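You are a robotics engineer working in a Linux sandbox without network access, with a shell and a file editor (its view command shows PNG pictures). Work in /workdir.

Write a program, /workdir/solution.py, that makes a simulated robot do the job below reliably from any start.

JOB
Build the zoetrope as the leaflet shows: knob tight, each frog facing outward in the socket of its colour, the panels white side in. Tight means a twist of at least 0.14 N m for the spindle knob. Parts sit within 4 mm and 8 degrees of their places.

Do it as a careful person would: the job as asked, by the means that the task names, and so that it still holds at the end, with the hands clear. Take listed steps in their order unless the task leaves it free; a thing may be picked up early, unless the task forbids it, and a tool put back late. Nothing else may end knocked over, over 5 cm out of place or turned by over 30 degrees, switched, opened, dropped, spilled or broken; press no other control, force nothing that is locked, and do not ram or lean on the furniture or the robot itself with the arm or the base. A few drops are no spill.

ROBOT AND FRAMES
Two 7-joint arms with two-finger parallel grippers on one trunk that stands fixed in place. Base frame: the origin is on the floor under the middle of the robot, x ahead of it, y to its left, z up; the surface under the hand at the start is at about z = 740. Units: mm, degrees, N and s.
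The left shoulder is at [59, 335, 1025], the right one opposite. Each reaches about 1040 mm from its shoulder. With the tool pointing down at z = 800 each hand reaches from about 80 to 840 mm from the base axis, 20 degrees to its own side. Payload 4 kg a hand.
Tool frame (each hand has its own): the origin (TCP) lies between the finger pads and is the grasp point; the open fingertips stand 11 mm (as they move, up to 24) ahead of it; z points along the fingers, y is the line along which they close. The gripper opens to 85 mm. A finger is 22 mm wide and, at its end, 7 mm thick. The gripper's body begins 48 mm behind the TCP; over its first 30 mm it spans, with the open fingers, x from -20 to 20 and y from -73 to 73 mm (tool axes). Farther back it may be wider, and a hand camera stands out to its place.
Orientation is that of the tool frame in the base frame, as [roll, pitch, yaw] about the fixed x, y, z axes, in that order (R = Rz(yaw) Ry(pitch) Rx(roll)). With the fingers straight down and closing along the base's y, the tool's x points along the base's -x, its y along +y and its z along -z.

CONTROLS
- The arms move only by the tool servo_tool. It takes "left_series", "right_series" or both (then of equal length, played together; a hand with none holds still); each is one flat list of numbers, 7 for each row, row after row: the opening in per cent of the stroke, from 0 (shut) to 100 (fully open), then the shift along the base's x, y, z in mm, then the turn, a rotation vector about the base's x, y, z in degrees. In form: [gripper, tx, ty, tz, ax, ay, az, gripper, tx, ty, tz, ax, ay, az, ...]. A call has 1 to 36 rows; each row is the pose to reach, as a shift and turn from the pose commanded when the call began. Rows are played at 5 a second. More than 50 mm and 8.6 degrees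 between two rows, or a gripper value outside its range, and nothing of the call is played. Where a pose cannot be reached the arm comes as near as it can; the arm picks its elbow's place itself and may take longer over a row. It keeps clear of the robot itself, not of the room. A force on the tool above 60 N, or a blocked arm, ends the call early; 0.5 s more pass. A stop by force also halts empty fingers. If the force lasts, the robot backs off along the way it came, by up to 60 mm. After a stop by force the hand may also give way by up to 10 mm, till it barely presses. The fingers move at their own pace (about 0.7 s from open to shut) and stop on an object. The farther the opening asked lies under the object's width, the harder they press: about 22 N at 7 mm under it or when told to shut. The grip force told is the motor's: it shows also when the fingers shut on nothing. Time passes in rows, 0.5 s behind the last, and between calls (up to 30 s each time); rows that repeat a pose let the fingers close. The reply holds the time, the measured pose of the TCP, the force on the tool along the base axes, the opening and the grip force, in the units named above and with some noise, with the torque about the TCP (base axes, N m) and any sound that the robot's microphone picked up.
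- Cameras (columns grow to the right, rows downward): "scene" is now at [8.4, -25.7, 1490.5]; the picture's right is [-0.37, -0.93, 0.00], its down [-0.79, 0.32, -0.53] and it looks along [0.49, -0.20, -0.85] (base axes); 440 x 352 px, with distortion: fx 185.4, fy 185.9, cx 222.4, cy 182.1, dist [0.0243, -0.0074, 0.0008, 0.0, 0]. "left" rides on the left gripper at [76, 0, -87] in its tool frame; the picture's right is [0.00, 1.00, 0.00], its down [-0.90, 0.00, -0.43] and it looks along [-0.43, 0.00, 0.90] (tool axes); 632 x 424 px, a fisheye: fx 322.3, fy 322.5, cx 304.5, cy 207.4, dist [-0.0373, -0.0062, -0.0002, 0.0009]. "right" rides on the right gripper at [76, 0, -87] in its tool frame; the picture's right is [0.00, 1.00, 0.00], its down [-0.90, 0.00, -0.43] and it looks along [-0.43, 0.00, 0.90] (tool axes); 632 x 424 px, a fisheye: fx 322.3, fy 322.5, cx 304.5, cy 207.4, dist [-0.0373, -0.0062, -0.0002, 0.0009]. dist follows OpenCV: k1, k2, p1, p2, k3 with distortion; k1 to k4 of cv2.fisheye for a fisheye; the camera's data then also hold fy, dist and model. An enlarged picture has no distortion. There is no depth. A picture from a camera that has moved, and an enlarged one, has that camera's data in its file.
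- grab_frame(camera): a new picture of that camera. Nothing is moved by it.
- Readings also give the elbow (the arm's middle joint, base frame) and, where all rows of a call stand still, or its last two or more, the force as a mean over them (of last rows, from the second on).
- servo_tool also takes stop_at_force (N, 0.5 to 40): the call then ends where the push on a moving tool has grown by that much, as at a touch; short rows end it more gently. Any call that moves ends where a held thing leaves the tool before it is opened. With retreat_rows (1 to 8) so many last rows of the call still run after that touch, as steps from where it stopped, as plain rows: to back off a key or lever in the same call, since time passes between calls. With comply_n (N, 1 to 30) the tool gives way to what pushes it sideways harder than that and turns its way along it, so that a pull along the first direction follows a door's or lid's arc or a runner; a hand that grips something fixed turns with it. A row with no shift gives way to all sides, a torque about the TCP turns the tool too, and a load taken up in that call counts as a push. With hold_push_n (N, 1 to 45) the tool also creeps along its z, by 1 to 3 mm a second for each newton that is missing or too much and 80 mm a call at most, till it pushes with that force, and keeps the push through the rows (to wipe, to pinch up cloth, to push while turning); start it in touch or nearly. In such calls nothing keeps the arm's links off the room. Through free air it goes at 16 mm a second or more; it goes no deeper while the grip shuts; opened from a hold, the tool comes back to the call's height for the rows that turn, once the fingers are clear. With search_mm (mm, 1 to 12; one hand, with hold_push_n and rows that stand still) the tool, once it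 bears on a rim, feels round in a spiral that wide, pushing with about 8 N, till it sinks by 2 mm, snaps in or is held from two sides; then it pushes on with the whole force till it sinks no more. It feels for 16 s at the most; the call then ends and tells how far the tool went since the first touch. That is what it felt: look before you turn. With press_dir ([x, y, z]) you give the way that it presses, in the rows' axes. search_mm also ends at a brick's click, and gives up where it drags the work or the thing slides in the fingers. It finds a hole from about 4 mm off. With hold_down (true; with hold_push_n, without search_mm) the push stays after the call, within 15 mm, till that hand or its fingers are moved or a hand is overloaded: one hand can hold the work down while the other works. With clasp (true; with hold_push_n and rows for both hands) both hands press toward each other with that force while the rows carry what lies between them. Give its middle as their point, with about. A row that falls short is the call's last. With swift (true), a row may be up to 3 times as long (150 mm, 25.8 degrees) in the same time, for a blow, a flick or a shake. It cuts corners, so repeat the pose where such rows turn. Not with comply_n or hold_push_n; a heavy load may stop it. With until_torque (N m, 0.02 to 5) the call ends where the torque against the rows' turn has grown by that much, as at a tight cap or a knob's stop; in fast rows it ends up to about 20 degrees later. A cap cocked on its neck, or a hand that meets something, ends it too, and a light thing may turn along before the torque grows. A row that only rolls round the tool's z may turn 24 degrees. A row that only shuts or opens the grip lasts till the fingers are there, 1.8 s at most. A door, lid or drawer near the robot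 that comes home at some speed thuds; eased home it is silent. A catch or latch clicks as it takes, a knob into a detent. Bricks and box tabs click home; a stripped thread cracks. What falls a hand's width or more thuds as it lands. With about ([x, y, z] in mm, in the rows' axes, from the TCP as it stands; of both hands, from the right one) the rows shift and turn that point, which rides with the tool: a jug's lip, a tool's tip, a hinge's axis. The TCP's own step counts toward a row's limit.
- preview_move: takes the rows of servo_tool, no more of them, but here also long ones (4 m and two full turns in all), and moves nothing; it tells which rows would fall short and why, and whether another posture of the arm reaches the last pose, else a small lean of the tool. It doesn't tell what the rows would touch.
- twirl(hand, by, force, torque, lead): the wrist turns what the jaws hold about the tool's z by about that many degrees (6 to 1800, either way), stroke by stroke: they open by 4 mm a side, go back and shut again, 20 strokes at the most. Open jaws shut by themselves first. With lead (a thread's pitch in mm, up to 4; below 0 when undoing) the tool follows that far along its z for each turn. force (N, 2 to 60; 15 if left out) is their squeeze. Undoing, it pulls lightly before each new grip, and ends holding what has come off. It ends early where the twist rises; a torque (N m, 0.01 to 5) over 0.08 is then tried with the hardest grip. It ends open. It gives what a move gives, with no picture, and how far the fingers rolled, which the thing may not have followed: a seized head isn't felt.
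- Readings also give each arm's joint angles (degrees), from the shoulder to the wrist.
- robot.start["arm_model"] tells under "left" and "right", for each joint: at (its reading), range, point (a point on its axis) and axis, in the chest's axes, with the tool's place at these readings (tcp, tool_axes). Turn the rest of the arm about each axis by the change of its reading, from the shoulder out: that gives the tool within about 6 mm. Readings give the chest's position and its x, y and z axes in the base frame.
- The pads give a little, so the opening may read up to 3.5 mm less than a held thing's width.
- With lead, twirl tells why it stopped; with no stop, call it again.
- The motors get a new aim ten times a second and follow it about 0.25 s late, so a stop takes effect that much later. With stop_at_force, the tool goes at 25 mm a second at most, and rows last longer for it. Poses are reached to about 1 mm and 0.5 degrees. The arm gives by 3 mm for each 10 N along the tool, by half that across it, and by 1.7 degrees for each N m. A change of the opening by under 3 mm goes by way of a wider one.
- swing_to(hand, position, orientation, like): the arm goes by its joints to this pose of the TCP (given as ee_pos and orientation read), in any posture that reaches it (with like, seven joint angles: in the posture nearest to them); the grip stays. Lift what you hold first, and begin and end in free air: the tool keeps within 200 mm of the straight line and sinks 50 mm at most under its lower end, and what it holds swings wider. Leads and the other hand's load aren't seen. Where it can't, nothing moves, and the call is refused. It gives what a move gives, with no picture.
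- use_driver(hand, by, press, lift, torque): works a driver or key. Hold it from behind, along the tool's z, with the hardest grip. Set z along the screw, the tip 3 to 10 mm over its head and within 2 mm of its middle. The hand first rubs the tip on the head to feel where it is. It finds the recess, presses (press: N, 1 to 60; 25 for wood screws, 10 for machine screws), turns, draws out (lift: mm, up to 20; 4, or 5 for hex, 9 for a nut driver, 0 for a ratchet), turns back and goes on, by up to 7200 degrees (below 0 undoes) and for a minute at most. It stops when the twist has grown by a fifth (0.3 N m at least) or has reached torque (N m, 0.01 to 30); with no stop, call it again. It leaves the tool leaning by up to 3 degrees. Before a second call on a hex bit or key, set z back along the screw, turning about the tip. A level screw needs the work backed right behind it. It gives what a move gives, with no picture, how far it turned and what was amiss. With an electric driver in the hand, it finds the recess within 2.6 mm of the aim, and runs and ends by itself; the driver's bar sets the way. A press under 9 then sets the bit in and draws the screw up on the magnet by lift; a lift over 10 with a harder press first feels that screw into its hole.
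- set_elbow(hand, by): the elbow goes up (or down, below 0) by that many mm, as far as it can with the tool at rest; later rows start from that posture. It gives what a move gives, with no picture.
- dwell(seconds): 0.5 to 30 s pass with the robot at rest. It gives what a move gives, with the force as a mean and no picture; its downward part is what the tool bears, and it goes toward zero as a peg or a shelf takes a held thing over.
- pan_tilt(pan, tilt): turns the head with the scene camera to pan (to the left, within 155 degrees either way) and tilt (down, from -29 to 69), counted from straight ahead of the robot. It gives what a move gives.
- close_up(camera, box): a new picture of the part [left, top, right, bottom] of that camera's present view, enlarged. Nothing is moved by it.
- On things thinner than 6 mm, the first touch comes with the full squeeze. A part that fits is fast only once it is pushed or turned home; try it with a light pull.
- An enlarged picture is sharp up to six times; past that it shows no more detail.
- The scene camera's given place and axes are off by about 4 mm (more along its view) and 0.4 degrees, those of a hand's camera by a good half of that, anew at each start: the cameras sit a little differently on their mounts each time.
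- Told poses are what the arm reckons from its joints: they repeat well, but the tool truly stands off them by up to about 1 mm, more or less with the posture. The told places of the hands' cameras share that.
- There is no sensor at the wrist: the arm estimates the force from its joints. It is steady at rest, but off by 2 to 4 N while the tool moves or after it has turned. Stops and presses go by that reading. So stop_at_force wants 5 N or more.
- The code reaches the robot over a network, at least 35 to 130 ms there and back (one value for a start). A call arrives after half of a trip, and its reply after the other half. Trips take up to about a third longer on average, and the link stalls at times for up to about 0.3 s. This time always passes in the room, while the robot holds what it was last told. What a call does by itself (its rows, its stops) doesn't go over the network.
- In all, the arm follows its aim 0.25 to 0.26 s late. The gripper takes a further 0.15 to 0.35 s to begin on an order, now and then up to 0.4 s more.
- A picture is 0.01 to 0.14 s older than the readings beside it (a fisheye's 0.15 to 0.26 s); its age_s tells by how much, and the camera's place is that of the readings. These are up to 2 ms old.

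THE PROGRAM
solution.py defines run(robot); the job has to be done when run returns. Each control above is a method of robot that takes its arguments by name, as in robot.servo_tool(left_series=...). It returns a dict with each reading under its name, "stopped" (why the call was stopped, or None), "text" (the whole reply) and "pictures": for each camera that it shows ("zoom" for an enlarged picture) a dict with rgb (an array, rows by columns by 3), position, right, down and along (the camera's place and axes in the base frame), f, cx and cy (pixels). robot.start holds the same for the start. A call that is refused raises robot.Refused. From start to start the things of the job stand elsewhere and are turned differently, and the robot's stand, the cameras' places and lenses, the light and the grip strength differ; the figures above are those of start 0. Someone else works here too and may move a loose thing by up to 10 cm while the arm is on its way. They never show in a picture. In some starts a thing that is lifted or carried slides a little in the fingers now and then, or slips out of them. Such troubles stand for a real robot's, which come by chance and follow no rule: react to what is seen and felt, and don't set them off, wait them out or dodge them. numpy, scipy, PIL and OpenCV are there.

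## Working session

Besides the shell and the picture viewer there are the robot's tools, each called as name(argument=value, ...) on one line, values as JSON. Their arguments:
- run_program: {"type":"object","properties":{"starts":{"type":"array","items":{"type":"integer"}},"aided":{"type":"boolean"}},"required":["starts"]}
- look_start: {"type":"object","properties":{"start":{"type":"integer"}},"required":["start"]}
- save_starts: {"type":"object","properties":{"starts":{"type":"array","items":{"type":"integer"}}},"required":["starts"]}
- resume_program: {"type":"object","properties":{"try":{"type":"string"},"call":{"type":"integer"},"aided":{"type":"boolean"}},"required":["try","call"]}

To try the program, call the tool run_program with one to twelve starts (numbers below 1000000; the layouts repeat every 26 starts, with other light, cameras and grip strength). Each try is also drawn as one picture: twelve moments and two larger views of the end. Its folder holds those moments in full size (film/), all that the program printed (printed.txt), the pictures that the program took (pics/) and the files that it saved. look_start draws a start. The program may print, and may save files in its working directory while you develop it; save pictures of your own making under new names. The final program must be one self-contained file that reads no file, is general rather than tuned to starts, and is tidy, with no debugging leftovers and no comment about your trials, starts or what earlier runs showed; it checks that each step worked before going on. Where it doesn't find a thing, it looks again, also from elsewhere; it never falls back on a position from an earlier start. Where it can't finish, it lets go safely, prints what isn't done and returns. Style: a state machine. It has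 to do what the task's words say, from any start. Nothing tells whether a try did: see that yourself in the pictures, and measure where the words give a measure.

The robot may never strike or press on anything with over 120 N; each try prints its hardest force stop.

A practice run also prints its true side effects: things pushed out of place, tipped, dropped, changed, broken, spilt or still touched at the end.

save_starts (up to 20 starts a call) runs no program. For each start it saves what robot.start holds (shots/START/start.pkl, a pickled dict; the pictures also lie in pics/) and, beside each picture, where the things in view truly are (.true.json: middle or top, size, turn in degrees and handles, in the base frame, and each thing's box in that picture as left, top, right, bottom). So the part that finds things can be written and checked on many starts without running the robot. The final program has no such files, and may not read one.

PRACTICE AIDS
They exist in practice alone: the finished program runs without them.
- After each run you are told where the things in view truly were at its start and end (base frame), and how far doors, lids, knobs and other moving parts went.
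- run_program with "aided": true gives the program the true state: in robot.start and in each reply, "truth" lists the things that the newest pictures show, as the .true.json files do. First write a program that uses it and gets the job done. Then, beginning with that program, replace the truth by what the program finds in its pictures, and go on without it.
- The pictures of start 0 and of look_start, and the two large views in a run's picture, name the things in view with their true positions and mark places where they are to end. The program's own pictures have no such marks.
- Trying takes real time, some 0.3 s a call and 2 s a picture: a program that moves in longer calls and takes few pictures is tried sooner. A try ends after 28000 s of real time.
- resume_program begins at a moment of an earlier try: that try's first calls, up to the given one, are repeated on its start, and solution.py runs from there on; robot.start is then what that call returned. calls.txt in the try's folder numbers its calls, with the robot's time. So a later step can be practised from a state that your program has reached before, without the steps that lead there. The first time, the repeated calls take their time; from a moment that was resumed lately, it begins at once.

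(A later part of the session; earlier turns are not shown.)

```bash
cd /workdir && wc -l src/*.py && cat src/00_head.py src/10_geometry.py src/15_colour.py src/20_robot.py
```

```text
    18 src/00_head.py
   450 src/10_geometry.py
    64 src/15_colour.py
   228 src/20_robot.py
   279 src/30_parts.py
   233 src/40_vision.py
   163 src/45_scene.py
   195 src/50_plan.py
   513 src/60_machine.py
  2143 total
"""Builds the zoetrope: platter on the spindle, knob tight, eight frogs, eight panels.

Every part is found in the head camera's survey, measured from close by with a
hand camera, picked up, measured again in the hand, lowered until it is felt to
be home, and checked in a last picture. The state machine is at the end.
Units are mm, degrees and N.
"""

import contextlib
import copy
import functools
import itertools
from collections import namedtuple
from enum import Enum, auto

import cv2
import numpy as np
from scipy.spatial.transform import Rotation
# --------------------------------------------------------------------------
# Frames, cameras and edge fitting
# --------------------------------------------------------------------------

EX, EY, UP = np.eye(3)


def unit(v):
    v = np.asarray(v, float)
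    return v / (np.linalg.norm(v, axis=-1, keepdims=True) + 1e-12)


def norm(v):
    return float(np.linalg.norm(v))


def wrap(angle, period=360.0):
    return (angle + period / 2) % period - period / 2


def heading(v):
    return float(np.degrees(np.arctan2(v[1], v[0])))


def level(angle):
    """The level unit vector with this heading."""
    return np.array([np.cos(np.radians(angle)), np.sin(np.radians(angle)), 0.0])


def angle_between(a, b):
    return float(np.degrees(np.arccos(np.clip(unit(a) @ unit(b), -1, 1))))


def turn(vector):
    """The rotation matrix of a rotation vector in degrees."""
    return cv2.Rodrigues(np.radians(np.asarray(vector, float)))[0]


def turn_vector(matrix):
    return Rotation.from_matrix(matrix).as_rotvec(degrees=True)


class Pose:
    """A rigid transform: axes R (as columns) and origin p."""

    def __init__(self, R=None, p=(0, 0, 0)):
        self.R = np.eye(3) if R is None else np.asarray(R, float)
        self.p = np.array(p, float)

    @staticmethod
    def upright(p, yaw=0.0):
        return Pose(turn(UP * yaw), p)

    def __matmul__(self, other):
        return Pose(self.R @ other.R, self.R @ other.p + self.p)

    def __call__(self, points):
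        return np.asarray(points, float) @ self.R.T + self.p

    def inv(self):
        return Pose(self.R.T, -self.R.T @ self.p)

    def shifted(self, by):
        """Shifted in the parent's axes."""
        return Pose(self.R, self.p + by)

    def nudged(self, step):
        """Shifted by step[:3] and turned by step[3:] in its own axes."""
        return self @ Pose(turn(step[3:6]), step[:3])

    def swung(self, vector, pivot):
        """Turned about a point, both given in its own frame."""
        return self @ Pose(turn(vector), pivot) @ Pose(p=-pivot)

    def gap(self, other):
        """Distance and angle to another pose."""
        return norm(self.p - other.p), norm(turn_vector(self.R.T @ other.R))

    @property
    def yaw(self):
        return heading(self.R[:, 0])

    @property
    def tilt(self):
        return angle_between(self.R[:, 2], UP)


def told_camera(picture):
    axes = np.stack([picture["right"], picture["down"], picture["along"]], 1)
    return Pose(Rotation.from_matrix(axes).as_matrix(), picture["position"])


class View:
    """A picture together with the camera that took it."""

    def __init__(self, picture, mount_error=Pose()):
        self.rgb = np.ascontiguousarray(picture["rgb"][..., :3], np.uint8)
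        self.told = told_camera(picture)
        self.pose = self.told @ mount_error
        self.focal = np.array([picture["f"], picture.get("fy", picture["f"])], float)
        self.centre = np.array([picture["cx"], picture["cy"]], float)
        self.model = picture.get("model")
        self.dist = np.asarray(picture.get("dist", np.zeros(5)), float)
        self.size = np.array(self.rgb.shape[1::-1])
        self.smooth = cv2.GaussianBlur(self.rgb.astype(np.float32), (0, 0), 0.8)
        self.blind = None

    @property
    def grid(self):
        return np.stack(np.meshgrid(*map(np.arange, self.size)), -1)

    def _spread(self, angle):
        """Distance from the picture's centre, over f, of a ray at this angle."""
        k = self.dist
        if self.model == "fisheye":
            a2 = angle * angle
            return angle * (1 + a2 * (k[0] + a2 * (k[1] + a2 * (k[2] + a2 * k[3]))))
        r = np.tan(np.minimum(angle, 1.1 if self.model else 1.55))
        return r * (1 + r * r * (k[0] + r * r * k[1]))

    def project(self, points):
        q = (np.asarray(points, float) - self.pose.p) @ self.pose.R
        side = np.hypot(q[..., 0], q[..., 1]) + 1e-9
        scale = self._spread(np.arctan2(side, q[..., 2])) / side
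        return q[..., :2] * scale[..., None] * self.focal + self.centre

    def rays(self, pixels):
        q = (np.asarray(pixels, float) - self.centre) / self.focal
        r = np.hypot(q[..., 0], q[..., 1]) + 1e-9
        if self.model:
            table = np.linspace(0, 1.4 if self.model == "fisheye" else 1.1, 600)
            angle = np.interp(r, self._spread(table), table)
        else:
            angle = np.arctan(r)
        local = np.concatenate([q * (np.sin(angle) / r)[..., None], np.cos(angle)[..., None]], -1)
        return local @ self.pose.R.T

    def on_level(self, pixels, z):
        """Where the rays of these pixels meet the level plane at height z."""
        rays = self.rays(pixels)
        return self.pose.p + rays * ((z - self.pose.p[2]) / rays[..., 2])[..., None]

    def scale(self, point):
        """Pixels per mm near a point."""
        side = unit(np.cross(np.asarray(point) - self.pose.p, self.pose.R[:, 1]))
        return norm(self.project(point + side) - self.project(point))

    def shows(self, pixels, margin=3):
        inside = np.all((pixels >= margin) & (pixels <= self.size - 1 - margin), -1)
        return inside if self.blind is None else inside & (self.sample(pixels, self.blind) == 0)

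    def sample(self, pixels, image=None):
        image = self.smooth if image is None else image
        pixels = np.asarray(pixels, np.float32)
        count = pixels[..., 0].size
        padded = np.zeros((count // 1000 + 1, 1000, 2), np.float32)
        padded.reshape(-1, 2)[:count] = pixels.reshape(-1, 2)
        values = cv2.remap(image, padded, None, cv2.INTER_LINEAR, borderMode=cv2.BORDER_REPLICATE)
        return values.reshape((-1,) + image.shape[2:])[:count].reshape(pixels.shape[:-1] + image.shape[2:])

    def showing(self, mask):
        """The same camera with a mask for its picture."""
        twin = copy.copy(self)
        twin.smooth = cv2.GaussianBlur(np.dstack([mask, mask]).astype(np.float32) * 100, (0, 0), 1.0)
        return twin

    def without(self, clouds):
        """The same view, blind where these convex bodies, given in the base frame, cover it."""
        twin = copy.copy(self)
        twin.blind = np.zeros(self.rgb.shape[:2], np.uint8) if self.blind is None else self.blind.copy()
        for cloud in clouds:
            ahead = cloud[(cloud - self.pose.p) @ self.pose.R[:, 2] > 10]
            if len(ahead) > 2:
                Outline(ahead, Pose(), self).fill(twin.blind)
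        twin.blind = cv2.dilate(twin.blind, np.ones((5, 5), np.uint8))
        return twin

    def around(self, point, radius, scale):
        """The part of the picture around a point, with so many pixels per mm there."""
        along = unit(point - self.pose.p)
        right = unit(np.cross(self.pose.R[:, 1], along))
        size = int(2 * radius * scale)
        part = redrawn([self], right, along, scale * norm(point - self.pose.p), [size / 2] * 2, [size] * 2)
        if self.blind is not None:
            part.blind = self.sample(self.project(self.pose.p + part.rays(part.grid)), self.blind)
        return part


def redrawn(views, right, along, focal, centre, size):
    """Views taken from one place, joined into the picture of another camera there."""
    picture = dict(rgb=np.zeros((size[1], size[0], 3), np.uint8), position=views[0].pose.p, right=right,
                   down=np.cross(along, right), along=along, f=focal, cx=centre[0], cy=centre[1])
    blank = View(picture)
    rays, inmost = blank.rays(blank.grid), np.zeros(size[::-1])
    for view in views:
        corners = view.rays(view.size * np.array([(0, 0), (0, 1), (1, 0), (1, 1)]))
        near = np.nonzero(rays @ view.pose.R[:, 2] > (corners @ view.pose.R[:, 2]).min())
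        pixels = view.project(view.pose.p + rays[near])
        depth = np.minimum(pixels, view.size - 1 - pixels).min(-1)
        better = depth > inmost[near]
        where = near[0][better], near[1][better]
        picture["rgb"][where], inmost[where] = view.sample(pixels[better], view.rgb), depth[better]
    return View(picture)


def meeting_point(views, pixels):
    """The point nearest to one ray from each view."""
    across = [np.eye(3) - np.outer(ray, ray) for ray in (view.rays(at) for view, at in zip(views, pixels))]
    return np.linalg.solve(sum(across) + 1e-9 * np.eye(3), sum(a @ view.pose.p for a, view in zip(across, views)))


def segment(a, b, count, trim=0.12):
    """Points along a line and their tangents, as an array of n by 2 by 3."""
    a, b = np.asarray(a, float), np.asarray(b, float)
    points = a + np.linspace(trim, 1 - trim, count)[:, None] * (b - a)
    return np.stack([points, np.broadcast_to(unit(b - a), points.shape)], 1)


def rectangle(half_x, half_y, z, count_x, count_y):
    corners = [(half_x, -half_y, z), (half_x, half_y, z), (-half_x, half_y, z), (-half_x, -half_y, z)]
    return np.concatenate([segment(corners[i], corners[(i + 1) % 4], count_x if i % 2 else count_y)
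                           for i in range(4)])


def arc(radius, z, count, middle=0.0, span=360.0):
    a = np.radians(middle + span * ((np.arange(count) + 0.5) / count - 0.5))
    points = np.stack([radius * np.cos(a), radius * np.sin(a), np.full(count, float(z))], 1)
    return np.stack([points, np.stack([-np.sin(a), np.cos(a), 0 * a], 1)], 1)


def placed(pose, edges):
    return np.stack([pose(edges[:, 0]), edges[:, 1] @ pose.R.T], 1)


def globe(count):
    """So many directions, evenly spread."""
    k = np.arange(count) + 0.5
    z, a = 1 - 2 * k / count, k * np.pi * (3 - np.sqrt(5))
    return np.stack([np.sqrt(1 - z * z) * np.cos(a), np.sqrt(1 - z * z) * np.sin(a), z], 1)


def lump(centre, radii, count, power=2.0):
    """Points on an ellipsoid; a higher power makes it more like a box."""
    directions = globe(count)
    return np.add(centre, np.multiply(radii, directions / np.linalg.norm(directions, power, 1, keepdims=True)))


def block(xs, ys, zs):
    return np.array(list(itertools.product(xs, ys, zs)), float)


class Outline:
    """The outline in a view of a convex body, given as points in its own frame."""

    def __init__(self, cloud, pose, view):
        pixels = view.project(pose(cloud))
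        corners = cv2.convexHull(pixels.astype(np.float32), returnPoints=False)[:, 0]
        self.pixels, self.points = pixels[corners], cloud[corners]

    def covers(self, pixels, margin=0.0):
        along = unit(np.roll(self.pixels, -1, 0) - self.pixels)
        offset = pixels[:, None] - self.pixels
        return (along[:, 0] * offset[..., 1] - along[:, 1] * offset[..., 0]).min(1) > -margin

    def edges(self, spacing):
        """Edges along the outline, so many pixels apart."""
        lengths = np.linalg.norm(np.roll(self.pixels, -1, 0) - self.pixels, axis=1)
        marks = np.r_[0, np.cumsum(lengths)]
        part, side = np.modf(np.interp(np.arange(spacing / 2, marks[-1], spacing), marks, np.arange(len(marks))))
        side = side.astype(int)
        steps = (np.roll(self.points, -1, 0) - self.points)[side]
        return np.stack([self.points[side] + part[:, None] * steps, unit(steps)], 1)

    def fill(self, image, value=1):
        return cv2.fillConvexPoly(image, np.round(self.pixels * 16).astype(np.int32), value, shift=4)


def silhouette(clouds, pose, view, spacing, screens=()):
    """Edges, so many mm apart, around the joint outline of convex pieces, but not across the screens."""
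    outlines = [Outline(cloud, pose, view) for cloud in [*clouds, *screens]]
    scale = view.scale(pose(clouds[0][0]))
    found = []
    for outline in outlines[:len(clouds)]:
        edges = outline.edges(spacing * scale)
        pixels = view.project(pose(edges[:, 0]))
        hidden = np.zeros(len(edges), bool)
        for other in outlines:
            if other is not outline:
                hidden |= other.covers(pixels, 0.4 * scale)
        found.append(edges[~hidden])
    return np.concatenate(found)


def find_edges(view, edges, reach, floor=2.5):
    """Looks across each model edge, up to reach pixels, for a step in colour.

    Returns the pixels found, the edges' normals and which edges were found.
    """
    at = view.project(edges[:, 0])
    along = unit(view.project(edges[:, 0] + 0.2 * edges[:, 1]) - at)
    normal = along[:, ::-1] * [1, -1]
    steps = np.arange(-np.ceil(reach) - 1.5, np.ceil(reach) + 1.75, 0.5)
    lanes = np.array([-2.0, -1.0, 0.0, 1.0, 2.0])
    grid = (at[:, None, None] + steps[None, :, None, None] * normal[:, None, None]
            + lanes[None, None, :, None] * along[:, None, None])
    profile = view.sample(grid).mean(2)
    slope = np.linalg.norm(profile[:, 2:] - profile[:, :-2], axis=2)
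    inner, offsets = slope[:, 1:-1], steps[2:-2]
    peaks = (inner >= slope[:, :-2]) & (inner >= slope[:, 2:]) & (inner > floor)
    merit = peaks * np.sqrt(inner) * np.exp(-0.7 * (offsets / reach) ** 2)
    rows, best = np.arange(len(at)), merit.argmax(1)
    before, peak, after = (slope[rows, best + i] for i in range(3))
    shift = offsets[best] + np.clip(0.25 * (after - before) / (2 * peak - before - after + 1e-6), -0.5, 0.5)
    found = (merit[rows, best] > 0) & view.shows(at, 3 + reach)
    return at + shift[:, None] * normal, normal, found


def solve(residuals, start, rounds=4, soft=None, prior=None):
    """Gauss-Newton fit. Residuals past soft count less; prior holds values near zero."""
    x = np.array(start, float)
    stiffness = np.zeros(len(x)) if prior is None else np.asarray(prior, float) ** 2
    for _ in range(rounds):
        r = residuals(x)
        J = np.stack([(residuals(x + 0.02 * e) - r) / 0.02 for e in np.eye(len(x))], 1)
        weight = np.ones(len(r)) if soft is None else 1 / (1 + (r / soft) ** 2) ** 1.5
        normal = J.T @ (J * weight[:, None]) + np.diag(stiffness + 1e-6)
        step = np.linalg.solve(normal, -J.T @ (r * weight) - stiffness * x)
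        x += step
        if np.abs(step).max() < 0.003:
            break
    return x


def fit_edges(views, model, start, reaches, prior=None):
    """Fits the values x of model(x, view), a set of edges, to the views.

    reaches are the search widths in mm, from coarse to fine. Returns the
    values and the share of the model's edges that lie on edges in the views.
< truncated lines 368-423 >
...0, 0), 2.0)
    places = block(xs, ys, [z])
    best = []
    for yaw in yaws:
        edges = placed(Pose.upright((0, 0, 0), yaw), lines)
        at = view.project(places[:, None] + edges[:, 0])
        along = unit(view.project(places[:, None] + edges.sum(1)) - at) @ [1, 1j]
        merit = (view.sample(at, field) @ [1, -1j] * along ** 2 * view.shows(at)).real.mean(1)
        best.append((merit.max(), yaw, places[merit.argmax()]))
    _, yaw, place = max(best)
    return Pose.upright(place, yaw)


def solid(xs, ys, zs, rounding=0.0, frame=Pose()):
    """A box with rounded upright edges, as one row: axes, middle, half sizes, rounding."""
    spans = np.array([xs, ys, zs], float)
    return np.r_[frame.R.ravel(), frame(spans.mean(1)), np.ptp(spans, axis=1) / 2, rounding][None]


def post(radius, low, high):
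    return solid((-radius, radius), (-radius, radius), (low, high), radius)


def moved(pose, solids):
    axes = pose.R @ solids[:, :9].reshape(-1, 3, 3)
    return np.c_[axes.reshape(-1, 9), pose(solids[:, 9:12]), solids[:, 12:]]


def distances(solids, points):
    """How far each point is from each solid; below 0 it is inside."""
    local = (points[None] - solids[:, None, 9:12]) @ solids[:, :9].reshape(-1, 3, 3)
    rounding = solids[:, None, 15]
    x, y, z = np.moveaxis(np.abs(local) - solids[:, None, 12:15], -1, 0)

    def corner(a, b):
        return np.hypot(np.maximum(a, 0), np.maximum(b, 0)) + np.minimum(np.maximum(a, b), 0)

    return corner(corner(x + rounding, y + rounding) - rounding, z)


def balls(xs, ys, zs, radius):
    """Balls that fill a box, as rows of centre and radius."""
    def spread(low, high):
        slack = max(0.0, (high - low) / 2 - radius)
        return (low + high) / 2 + np.linspace(-slack, slack, 1 + int(np.ceil(slack / (0.85 * radius) - 0.05)))

    centres = block(spread(*xs), spread(*ys), spread(*zs))
    return np.c_[centres, np.full(len(centres), radius)]


def clearance(solids, body, pose, enough=40.0):
    """The narrowest gap between solids and a body of balls at this pose, up to enough."""
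    centres = pose(body[:, :3])
    middle = (centres.min(0) + centres.max(0)) / 2
    span = (np.linalg.norm(centres - middle, axis=1) + body[:, 3]).max()
    near = solids[distances(solids, middle[None])[:, 0] < span + enough]
    return float((distances(near, centres) - body[:, 3]).min(initial=enough))
# --------------------------------------------------------------------------
# Colours
# --------------------------------------------------------------------------

COLOURS = ("red", "orange", "yellow", "green", "teal", "blue", "purple", "pink")

# Each tint is the logarithm of red over green and of blue over green.
TINTS = {
    "red": [(1.05, -0.18), (0.85, -0.15)], "orange": [(0.6, -0.72), (0.68, -1.05)],
    "yellow": [(0.12, -0.8), (0.2, -1.05), (0.25, -1.4)], "green": [(-0.42, -0.53)],
    "teal": [(-0.62, -0.11)], "blue": [(-0.27, 0.3)], "purple": [(0.38, 0.45)], "pink": [(0.62, 0.14), (0.8, 0.17)],
    "brass": [(0.34, -0.8), (0.42, -1.05)],
    "plain": [(0.0, 0.0), (0.05, -0.2), (0.15, -0.45), (0.3, -0.52), (0.2, -0.1), (0.4, -0.3), (0.52, -0.44)],
}


def tints(view):
    logs = np.log(view.smooth + 8)
    return logs[..., ::2] - logs[..., 1:2]


def _tint_table():
    names = np.array([name for name, samples in TINTS.items() for _ in samples])
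    samples = np.concatenate(list(TINTS.values()))
    grid = np.stack(np.meshgrid(*[np.arange(-100, 100) / 50] * 2, indexing="ij"), -1)
    return names[np.linalg.norm(grid[:, :, None] - samples, axis=-1).argmin(-1)]


TINT_NAMES = _tint_table()


def coloured(view, *names):
    """The mask of the pixels that have one of these colours."""
    cell = np.clip(np.round(tints(view) * 50) + 100, 0, 199).astype(int)
    return np.isin(TINT_NAMES, names).astype(np.uint8)[cell[..., 0], cell[..., 1]]


def disc(diameter):
    return cv2.getStructuringElement(cv2.MORPH_ELLIPSE, (2 * int(diameter / 2) + 1,) * 2)


def centroid(mask):
    moments = cv2.moments(mask)
    return np.array([moments["m10"], moments["m01"]]) / max(moments["m00"], 1e-6)


Blob = namedtuple("Blob", "place area mask")


def blobs(view, mask, z, least, gap=2.5):
    """The patches of a mask, largest first, with place and area as if they lay at height z."""
    below = view.on_level(view.size / 2, z)
    scale = view.scale(below)
    mask = cv2.morphologyEx(mask, cv2.MORPH_OPEN, disc(max(2.0, 1.2 * scale)))
    count, labels, stats, centres = cv2.connectedComponentsWithStats(
        cv2.morphologyEx(mask, cv2.MORPH_CLOSE, disc(gap * scale)))
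    found = []
    for k in np.nonzero(stats[1:, cv2.CC_STAT_AREA] > 12)[0] + 1:
        corners = view.on_level(centres[k] + [(0, 0), (1, 0), (0, 1)], z)
        area = stats[k, cv2.CC_STAT_AREA] * (norm(corners[0] - view.pose.p) ** 2
                                             * norm(np.cross(*np.diff(unit(corners - view.pose.p), axis=0))))
        if area >= least and view.rays(centres[k])[2] < -0.3:
            found.append(Blob(corners[0], area, (labels == k) * mask))
    return sorted(found, key=lambda blob: -blob.area)
# --------------------------------------------------------------------------
# The robot: arms, grippers and cameras
# --------------------------------------------------------------------------

SIDES = ("left", "right")
STROKE = 85.0
PACE = 36.0
LENS = np.array([76.0, 0.0, -87.0])


class Setback(Exception):
    """A step did not work; the state machine looks again and repeats it."""


class NoWay(Setback):
    """An arm cannot get to where it is wanted; it has not moved."""


def fingers_down(yaw, pitch=0.0):
    """Tool axes with the camera side at this heading; pitch lowers the camera side."""
    return turn(UP * yaw) @ np.diag([1.0, -1.0, -1.0]) @ turn(-EY * pitch)


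def backed(tool, distance):
    """A tool pose drawn back along the fingers."""
    return tool.shifted(-distance * tool.R[:, 2])


def tip_ahead(width):
    """How far the fingertips stand ahead of the TCP at this opening."""
    return np.sqrt(57.15 ** 2 - (width / 2 - 5) ** 2) - 32.4


def eased(count):
    """Fractions of a move for so many rows, gentle at both ends."""
    t = np.arange(1, count + 1) / count
    return t if count < 4 else t - 0.35 * np.sin(2 * np.pi * t) / (2 * np.pi)


class Camera:
    """One of the three cameras, with the correction found for its mount."""

    def __init__(self, rig, name):
        self.rig, self.name = rig, name
        self.error = Pose()
        self.lens = View(rig.robot.start["pictures"][name]) if name in rig.robot.start["pictures"] else self.frame()

    def frame(self):
        self.lens = View(self.rig.robot.grab_frame(camera=self.name)["pictures"][self.name], self.error)
        return self.lens

    def zoom(self, point, radius):
        """A close-up of the ball with this centre and radius, blind where the fingers are."""
        arm = self.rig.arms.get(self.name)
        if arm:
            self.lens.told = arm.pose @ arm.mount
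        self.lens.pose = self.lens.told @ self.error
        middle = np.clip(self.lens.project(point), 12, self.lens.size - 13)
        half = max(10.0, radius * self.lens.scale(np.asarray(point, float)))
        box = np.r_[np.maximum(middle - half, 0), np.minimum(middle + half, self.lens.size)]
        reply = self.rig.robot.close_up(camera=self.name, box=[int(round(b)) for b in box])
        view = View(reply["pictures"]["zoom"], self.error)
        return view.without([arm.pose(block(*box[:3])) for box in finger_boxes(arm.width)]) if arm else view


class Arm:
    """One arm: its readings, its reach and its moves."""

    def __init__(self, rig, side):
        self.rig, self.side = rig, side
        self.sign = 1.0 if side == "left" else -1.0
        model = rig.robot.start["arm_model"][side]
        joints = np.array(model["point"])
        self.shoulder = np.r_[joints[0, :2], joints[1, 2]] + rig.reading["chest position"]
        self.upper, self.fore = norm(joints[3] - joints[1]), norm(joints[5] - joints[3])
        self.hand = norm(model["tcp"] - joints[5])
        self.park = Pose(fingers_down(45 * self.sign), (270, 550 * self.sign, 1110))
        self.opening = min(STROKE, self.width)
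        self.camera = Camera(rig, side)
        self.mount = self.pose.inv() @ self.camera.lens.told

    def _read(self, name):
        return np.array(self.rig.reading[f"{self.side}_{name}"], float)

    @property
    def pose(self):
        axes = Rotation.from_euler("xyz", self._read("orientation"), degrees=True).as_matrix()
        return Pose(axes, self._read("ee_pos"))

    @property
    def width(self):
        return float(self._read("grip_width"))

    @property
    def joints(self):
        return self._read("joint angles")

    def steady_torque(self, count):
        """The torque about the vertical, as the mean of so many readings."""
        return np.mean([self.rig.call("dwell", seconds=0.5)[f"{self.side}_torque"][2] for _ in range(count)])

    # Kinematics, with the elbow straight up and the links' small sideways offsets left out.

    def posture(self, pose):
        """The joint angles for a pose, and how much farther the arm could stretch."""
        wrist = pose.p - self.hand * pose.R[:, 2] - self.shoulder
        upper, fore = self.upper, self.fore
        bend = np.arccos(np.clip((wrist @ wrist - upper ** 2 - fore ** 2) / (2 * upper * fore), -1, 1))
        lean = angle_between(UP, wrist) - heading([upper + fore * np.cos(bend), fore * np.sin(bend)])
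        hand = (turn(UP * heading(wrist)) @ turn(EY * (lean + np.degrees(bend)))).T @ pose.R
        joints = [-self.sign * heading(wrist), lean, 0.0, np.degrees(bend), self.sign * heading(hand[:, 2]),
                  angle_between(UP, hand[:, 2]), -self.sign * heading(hand[2])]
        return np.array(joints), upper + fore - norm(wrist)

    def room(self, *poses, winding=True):
        """How far, in about degrees, the arm stays from its limits at these poses; below 0 they are out of reach."""
        rooms = []
        for pose in poses:
            q, stretch = self.posture(pose)
            rooms += [120 - abs(q[1]), 142 - q[3], (150 - abs(q[4])) / 2, 113 - q[5], q[5] - 12, (stretch - 4) / 2]
            if winding:
                rooms.append((168 - abs(q[6])) / 2)
        return min(rooms)

    def leg(self, start, end, pace=PACE, wrist=None):
        """The rows of a straight move. Given the last joint's angle, it turns the way that keeps it in range."""
        lean = angle_between(start.R[:, 2], end.R[:, 2]) * unit(np.cross(start.R[:, 2], end.R[:, 2]))
        roll = turn_vector((turn(lean) @ start.R).T @ end.R)[2]

        def at(t):
            return Pose(turn(lean * t) @ start.R @ turn(UP * roll * t), start.p + t * (end.p - start.p))

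        if wrist is not None:
            for t in np.linspace(0, 1, 9):
                wrist += wrap(self.posture(at(t))[0][6] - wrist)
            if abs(wrist) > 180:
                roll -= 360 * np.sign(wrist) * self.sign
        count = int(np.ceil(max(norm(end.p - start.p) / pace, np.hypot(norm(lean), roll) / 6.2, 1)))
        return [at(t) for t in eased(count)]

    # Moves.

    def _series(self, rows, origin):
        series, last = [], np.zeros(3)
        for pose in rows:
            short = turn_vector(pose.R @ origin.R.T)
            last = min(short, short - 360 * unit(short), key=lambda vector: norm(vector - last))
            series += [100 * self.opening / STROKE, *(pose.p - origin.p), *last]
        return {f"{self.side}_series": [float(value) for value in series]}

    def way_home(self):
        """Rows that lead up, over everything on the table, to the parking place."""
        x, y, z = self.pose.p
        high = Pose(self.pose.R, (min(x, 430.0), y, max(z, 1080.0)))
        return self.leg(self.pose, high) + self.leg(high, self.park, wrist=self.joints[6])

    def can_follow(self, rows, onward):
        """Asks the robot whether it can go through these rows from where it is, and on through some more poses."""
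        some = [rows[int(k)] for k in np.linspace(0, len(rows) - 1, min(len(rows), 24))] + onward
        try:
            reply = self.rig.robot.preview_move(**self._series(some, self.pose))
        except self.rig.robot.Refused:
            return False
        return "fall short" not in reply["text"]

    def play(self, rows, origin=None, **options):
        """One servo call through these rows; origin is the pose taken as commanded now."""
        return self.rig.call("servo_tool", **self._series(rows, origin or self.pose), **options)

    def follow(self, rows, again=True):
        """Goes through free air and comes to rest at the last row."""
        origin, waiting = self.pose, rows + rows[-1:]
        while waiting:
            batch = list(itertools.takewhile(lambda pose: origin.gap(pose)[1] < 165, waiting[:36]))
            stopped = self.play(batch, origin)["stopped"]
            if stopped:
                raise Setback(f"the {self.side} arm {stopped}")
            origin, waiting = batch[-1], waiting[len(batch):]
        distance, angle = self.pose.gap(origin)
        if distance > 2.5 or angle > 1.5:
            if not again:
                raise Setback(f"the {self.side} arm fell short by {distance:.0f} mm and {angle:.0f} degrees")
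            self.follow(self.leg(self.pose, origin), again=False)

    def move(self, target, pace=PACE):
        self.follow(self.leg(self.pose, target, pace))

    def feel(self, target, force, step=2.0):
        """Goes straight toward a pose until it touches something; tells whether it did."""
        return bool(self.play(self.leg(self.pose, target, step)[:36], stop_at_force=force)["stopped"])

    def grip(self, opening):
        self.opening = min(opening, STROKE)
        self.play([self.pose] * 4)

    def swing(self, target):
        """Goes by the joints to a pose, and into the posture that the kinematics above describe."""
        self.rig.call("swing_to", hand=self.side, position=target.p.tolist(), like=self.posture(target)[0].tolist(),
                      orientation=Rotation.from_matrix(target.R).as_euler("xyz", degrees=True).tolist())

    @property
    def twisted(self):
        """Whether the shoulder or the wrist has slipped into its mirrored posture."""
        return abs(self.joints[2]) > 95 or self.joints[5] < 0

    @property
    def parked(self):
        return self.pose.gap(self.park)[0] < 10


class Rig:
    """The robot with its latest readings."""

    def __init__(self, robot):
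        self.robot = robot
        self.reading = dict(robot.start)
        self.arms = {}
        for side in SIDES:
            self.arms[side] = Arm(self, side)
        self.head = Camera(self, "scene")

    def call(self, control, **arguments):
        reply = getattr(self.robot, control)(**arguments)
        self.reading.update(reply)
        return reply

    def other(self, arm):
        return self.arms["left" if arm.side == "right" else "right"]
```

```bash
cd /workdir && cat src/30_parts.py
```

```text
# --------------------------------------------------------------------------
# The things on the table, each in its own frame: origin under its middle, z up
# --------------------------------------------------------------------------

TABLE, BOARD = 740.0, 11.0
STATIONS = [Pose.upright((0, 0, 0), 45 * k) for k in range(8)]

Grasp = namedtuple("Grasp", "tool opening width cost")


def pinch(point, yaw, pitch, depth, opening, width, cost=0.0):
    """A grasp whose fingertips reach past a point by this depth."""
    axes = fingers_down(yaw, pitch)
    return Grasp(Pose(axes, np.asarray(point, float) + axes[:, 2] * (depth - tip_ahead(width))), opening, width, cost)


def flanks(radius, low, high, bearing, count):
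    """The two sides of an upright cylinder seen from this bearing."""
    return np.concatenate([segment(level(bearing + side) * radius + UP * low,
                                   level(bearing + side) * radius + UP * high, count) for side in (90, -90)])


class Thing:
    """Something with a pose (None while unknown), edges to fit and solids to keep clear of."""

    name = ""
    pose = None
    lines = solids = None

    def edges(self, pose, view):
        return self.lines


class Board(Thing):
    name = "platter's board"
    lines = rectangle(153, 139, BOARD, 16, 16)
    solids = solid((-153, 153), (-139, 139), (-20, BOARD))


class Rack(Thing):
    """The board with the panels' row of slots along its x and eight small holders beside them."""

    name = "rack"
    SLOTS = [Pose(p=(38 * (k - 3.5), 0, BOARD)) for k in range(8)]
    HOLDERS = [Pose(p=(x, y, BOARD)) for x in (-111, -37, 37, 111) for y in (-100, -175)]
    lines = np.concatenate([placed(Pose(p=-87.5 * EY), Board.lines)]
                           + [placed(holder, rectangle(8, 8, 12, 2, 2)) for holder in HOLDERS]
                           + [segment(slot((0, y, 55)), slot((0, y, 100)), 3) for slot in SLOTS for y in (-38, 38)])
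    solids = np.concatenate([moved(Pose(p=-87.5 * EY), Board.solids)]
                            + [solid((-8, 8), (-8, 8), (0, 12), frame=holder) for holder in HOLDERS]
                            + [solid((-6, 6), (-42, 42), (0, 14), frame=slot) for slot in SLOTS])


class Leaflet(Thing):
    """A tent card; the origin is the middle of its front edge."""

    name = "leaflet"
    FACE = Pose(turn(-60 * EY)) @ Pose(p=151 * EX)
    lines = placed(FACE, rectangle(151, 210.5, 0, 14, 18))
    solids = np.concatenate([solid((-151, 151), (-211, 211), (-40, 0), frame=FACE),
                             solid((140, 305), (-211, 211), (0, 262))])


class Foot(Thing):
    name = "foot"
    RADIUS, COLLAR, SPINDLE = 87.0, 32.0, 82.0
    lines = np.concatenate([arc(RADIUS, 15, 36, 0, 220), arc(RADIUS, 3, 14, 180, 100), arc(22.7, COLLAR, 16)])
    solids = np.concatenate([post(RADIUS, 0, 15), post(65, 0, 22), post(23, 0, COLLAR), post(4, 0, SPINDLE)])

    def edges(self, pose, view):
        bearing = heading(pose.inv()(view.pose.p))
        return np.concatenate([arc(self.RADIUS, 15, 40, bearing + 180, 220), arc(22.7, self.COLLAR, 30, bearing, 240),
                               flanks(3.95, self.COLLAR, 72, bearing, 10), arc(2.0, self.SPINDLE, 10)])


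class Part(Thing):
    """A thing that is built in.

    clouds are its convex pieces and body is a set of balls that fills it. All
    of it lies within size of its middle, and it is held at its handle. It goes
    into its seat along its z, by travel from where it enters. A fit with at
    least the merit sure counts as having found it.
    """

    clouds = body = middle = handle = station = None
    size, travel, sure = 0.0, 0.0, 0.0
    merit, setbacks = 0.0, 0
    fitted = False

    @property
    def place(self):
        return self.pose(self.middle)

    def grasps(self):
        """The grasps, in its own frame, with which it can be built in."""
        raise NotImplementedError

    def spare_grasps(self):
        """Grasps that leave room for the other hand to take it over."""
        return []

    def lowest(self, pose):
        return min(pose(cloud)[:, 2].min() for cloud in self.clouds)


class Platter(Part):
    name = "platter"
    RADIUS, FLOOR, HUB = 119.0, 6.0, 40.0
    SOCKETS = [station @ Pose(p=(66, 0, 6)) for station in STATIONS]
    SLOTS = [station @ Pose.upright((106, 0, 6), 180) for station in STATIONS]
    SOCKET = block((-12, 12), (-12, 12), (0, 12))
    SOCKET_LINES = np.concatenate([rectangle(10.85, 10.85, 11, 6, 6), rectangle(5.75, 5.75, 11, 3, 3)])
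    SLOT_LINES = rectangle(5.3, 41.3, 16, 2, 12)
    HUB_GRASP = pinch(UP * HUB, 0, 0, 10, 42, 31.8)
    middle = handle = UP * 20
    size, travel, sure = 120.0, 50.0, 0.4

    def __init__(self):
        self.lines = np.concatenate([placed(socket, self.SOCKET_LINES) for socket in self.SOCKETS]
                                    + [placed(slot, self.SLOT_LINES) for slot in self.SLOTS])
        self.solids = np.concatenate([post(self.RADIUS, 0, self.FLOOR), post(16, 0, self.HUB)]
                                     + [solid((-11, 11), (-11, 11), (0, 11), frame=socket) for socket in self.SOCKETS]
                                     + [solid((-5.3, 5.3), (-42, 42), (0, 16), frame=slot) for slot in self.SLOTS])
        self.clouds = [np.concatenate([arc(self.RADIUS, z, 40)[:, 0] for z in (0, 22)])]
        centres = np.concatenate([arc(radius, 11, radius // 3)[:, 0] for radius in (108, 80, 50, 25)])
        self.body = np.c_[centres, np.full(len(centres), 11.0)]

    def grasps(self):
        return [pinch(UP * self.HUB, yaw, 0, 28, 58, 31.8) for yaw in np.arange(22.5, 360, 45)]


class Knob(Part):
    """A knurled nut with a closed cap on top and a neck below."""

    name, tints = "knob", ("brass", "yellow")
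    middle = handle = UP * 16.5
    size, travel, sure = 25.0, 9.0, 0.4
    LEAD = 1.25
    PROFILE = ((13.7, 9.5), (13.7, 23.3), (8.2, 26.0))
    clouds = [np.concatenate([arc(radius, z, 60)[:, 0] for radius, z in PROFILE]),
              np.concatenate([arc(7.7, z, 40)[:, 0] for z in (0.5, 10)])]
    solids = np.concatenate([post(13.7, 9.5, 26), post(7.7, 0, 10)])
    body = np.array([(0, 0, 16.5, 14), (0, 0, 7, 7.5)])

    def edges(self, pose, view):
        above = unit(pose.inv()(view.pose.p))[2]
        rings = [(8.2, 26), (12.5, 23.8)] if above > 0.3 else [(7.3, 0), (3.8, 0)] if above < -0.3 else []
        return np.concatenate([silhouette(self.clouds, pose, view, 2.0)] + [arc(*ring, 20) for ring in rings])

    def grasps(self):
        return [pinch(self.middle, yaw, 0, depth, opening, 27.8, (45 - opening + 6 - depth) / 4)
                for yaw in range(0, 360, 20) for depth, opening in ((6, 45), (6, 37), (2, 37))]

    def spare_grasps(self):
        return [pinch(UP * z, yaw, pitch, depth, 29, 15.4) for yaw in range(0, 360, 15)
                for pitch, z, depth in ((180, 0, 7.5), (90, -3.5, 7), (-90, -3.5, 7))]


class Frog(Part):
    """A frog on a square stem, looking along its x. Each colour shows another moment of the hop."""

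    PITCHES = (0, 14, 12, 6, 0, -6, -12, -10)
    STEMS = (27.1, 35.7, 47.9, 58.6, 63.5, 57.2, 46.0, 33.9)
    LEGS = (6.75, 8.1, 10.25, 10.5, 10.2, 10.25, 10.1, 8.0)
    TRUNK = np.array([15.3, 12.35, 9.45])
    size, travel, sure = 50.0, 11.0, 0.7

    def __init__(self, station):
        self.station, self.colour = station, COLOURS[station]
        self.name = f"{self.colour} frog"
        self.tints = ("yellow", "brass") if self.colour == "yellow" else (self.colour,)
        stem, leg = self.STEMS[station], self.LEGS[station]
        self.middle = self.handle = np.array([0.9, 0, stem])
        self.trunk = trunk = Pose(turn(-EY * self.PITCHES[station]), self.middle)
        self.skin = [trunk(lump(0, self.TRUNK, 900, 3.2)), block((-4, 4), (-4, 4), (0, stem))]
        self.eyes = []
        self.solids = [solid((-4, 4), (-4, 4), (0, stem)), solid((-15.3, 15.3), (-12.4, 12.4), (-10, 9.5), 8, trunk)]
        beads = [(x, y, 0, 9.5) for x in (-6, 6) for y in (-3.2, 3.2)]
        for side in (-1, 1):
            self.skin += [trunk(lump((10.5, 9 * side, -7.9), (3.8, 2.85, 4.5), 120)),
                          trunk(lump((-9, 10.5 * side, -leg), (9, 4.2, leg), 300))]
            self.eyes += [trunk(lump((8, 7 * side, 10.7), 4.7, 200))]
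            self.solids += [solid((-17, -1), 10.5 * side + np.array([-4, 4]), (1 - 2 * leg, 0), 4, trunk),
                            moved(trunk @ Pose(p=(8, 7 * side, 0)), post(4.7, 0, 15.2))]
            beads += [(-9 + x, 10.5 * side, z * (leg - 4) - leg, 4.2) for x, z in ((-5, 0), (4, 0), (0, -1), (0, 0))]
            beads += [(10.5, 9 * side, -8.5, 3.6)]
        beads = np.array(beads + [(8, -7, 10.7, 4.7), (8, 7, 10.7, 4.7)])
        self.body = np.r_[balls((0, 0), (0, 0), (0, stem - 5), 4.5), np.c_[trunk(beads[:, :3]), beads[:, 3]]]
        self.clouds, self.solids = self.skin + self.eyes, np.concatenate(self.solids)
        self.bare = min(cloud[:, 2].min() for cloud in self.skin[2:])

    def behind_trunk(self, points, eye):
        sight = points + np.arange(0, 32, 2.0)[:, None, None] * unit(eye - points)
        return np.linalg.norm(self.trunk.inv()(sight) / self.TRUNK, 3.2, -1).min(0) < 1.02

    def skin_edges(self, pose, view):
        return silhouette(self.skin, pose, view, 1.6, self.eyes)

    def edges(self, pose, view):
        rims = silhouette(self.eyes, pose, view, 1.6)
        return np.r_[self.skin_edges(pose, view), rims[~self.behind_trunk(rims[:, 0], pose.inv()(view.pose.p))]]

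    def grasps(self):
        return [pinch(self.middle, yaw, pitch, 10, width + play, width, abs(pitch) / 5 + cost + (17 - play) / 4)
                for yaw, width, cost in ((0, 26.5, 0), (180, 26.5, 0), (90, 33, 7), (270, 33, 7))
                for pitch in (0, -15, 15, -30, 30) for play in (17, 10)]

    def spare_grasps(self):
        highest = max(5.0, self.bare - 15)
        found = []
        for yaw, pitch, depth in itertools.product(range(0, 360, 15), range(-180, 180, 15), (7, 4.5, 2.5, 1)):
            if abs(pitch) >= 60:
                cost = abs(wrap(yaw, 90)) / 10 + abs(abs(pitch) - 90) / 30 + (7 - depth) / 2
                found += [pinch(UP * z, yaw, pitch, depth, 22, 8, cost + (highest - z) / 8)
                          for z in np.arange(highest, -3, -6.0)]
        return found


class Panel(Part):
    """A panel whose white side looks along its x. A slot hides it up to the height sunk."""

    HALF, HEIGHT = 38.0, 100.0
    middle, handle = UP * 50, UP * 92
    size, travel, sure = 65.0, 16.0, 0.5
    clouds = [block((-2, 2), (-HALF, HALF), (0, HEIGHT))]
    solids = solid((-2, 2), (-HALF, HALF), (0, HEIGHT))
    body = balls((0, 0), (-HALF, HALF), (0, HEIGHT), 5.0)
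    WHITE = placed(Pose(turn(90 * EY), UP * 50), rectangle(48, 36, 2, 12, 12))
    sunk = 16.0

    def __init__(self, number):
        self.name = f"panel {number + 1}"

    def edges(self, pose, view):
        edges = silhouette(self.clouds, pose, view, 3.0)
        if unit(pose.inv()(view.pose.p) - self.middle)[0] > 0.1:
            edges = np.r_[edges, self.WHITE]
        return edges[edges[:, 0, 2] > self.sunk]

    def grasps(self):
        return [pinch(self.handle, yaw, pitch, 13, 20, 4, abs(pitch) / 3)
                for yaw in (90, 270) for pitch in (0, -15, 15)]


def finger_boxes(opening):
    """The fingers in the tool frame, as spans along x, y and z and the size of balls to fill them."""
    tip, inner = tip_ahead(opening), opening / 2
    return [(xs, sorted(side * np.array(ys)), zs, radius) for side in (-1, 1) for xs, ys, zs, radius in (
        ((-11, 11), (inner, inner + 6.5), (tip - 37.5, tip), 3.25),
        ((-8, 8), (inner + 4, inner + 13.5), (tip - 45, tip - 7), 4.75),
        ((-19, 19), (inner + 2, inner + 32), (-75, tip - 41), 9))]


def gripper_boxes(opening):
    """The fingers, the gripper's body, the camera and the wrist."""
    return finger_boxes(opening) + [
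        ((-20, 20), (-46, 46), (-100, -48), 13), ((-20, 20), (-73, 73), (-100, -68), 13),
        ((-55, -30), (-17, 17), (-122, -80), 12), ((-38, 38), (-38, 38), (-175, -97), 25),
        ((63, 97), (-17, 17), (-117, -83), 12), ((30, 80), (-45, 45), (-175, -128), 20),
        ((-48, 48), (-48, 48), (-370, -150), 48)]


@functools.lru_cache(None)
def gripper_body(opening):
    return np.concatenate([balls(*box) for box in gripper_boxes(opening)])


def gripper_solids(opening):
    return np.concatenate([solid(*box[:3]) for box in gripper_boxes(opening)])


def finger_edges(side, width):
    """The edges of one finger's pad, in the tool frame, as the hand camera sees them."""
    tip, inner = tip_ahead(width), width / 2
    lines = [((11, 6.5, -6), (11, 6.5, -37.4), 10), ((9.7, 0.8, -1.65), (9.7, 5.7, -1.65), 8),
             ((4, 0, 0), (-4, 0, 0), 6), ((-11, 0, -7), (-11, 0, -24), 10),
             ((11, 2.3, -37.45), (11, 5.7, -37.45), 3)]
    return np.concatenate([segment(*((np.add(end, (0, inner, tip)) * (1, side, 1)) for end in (a, b)), count)
                           for a, b, count in lines])
```

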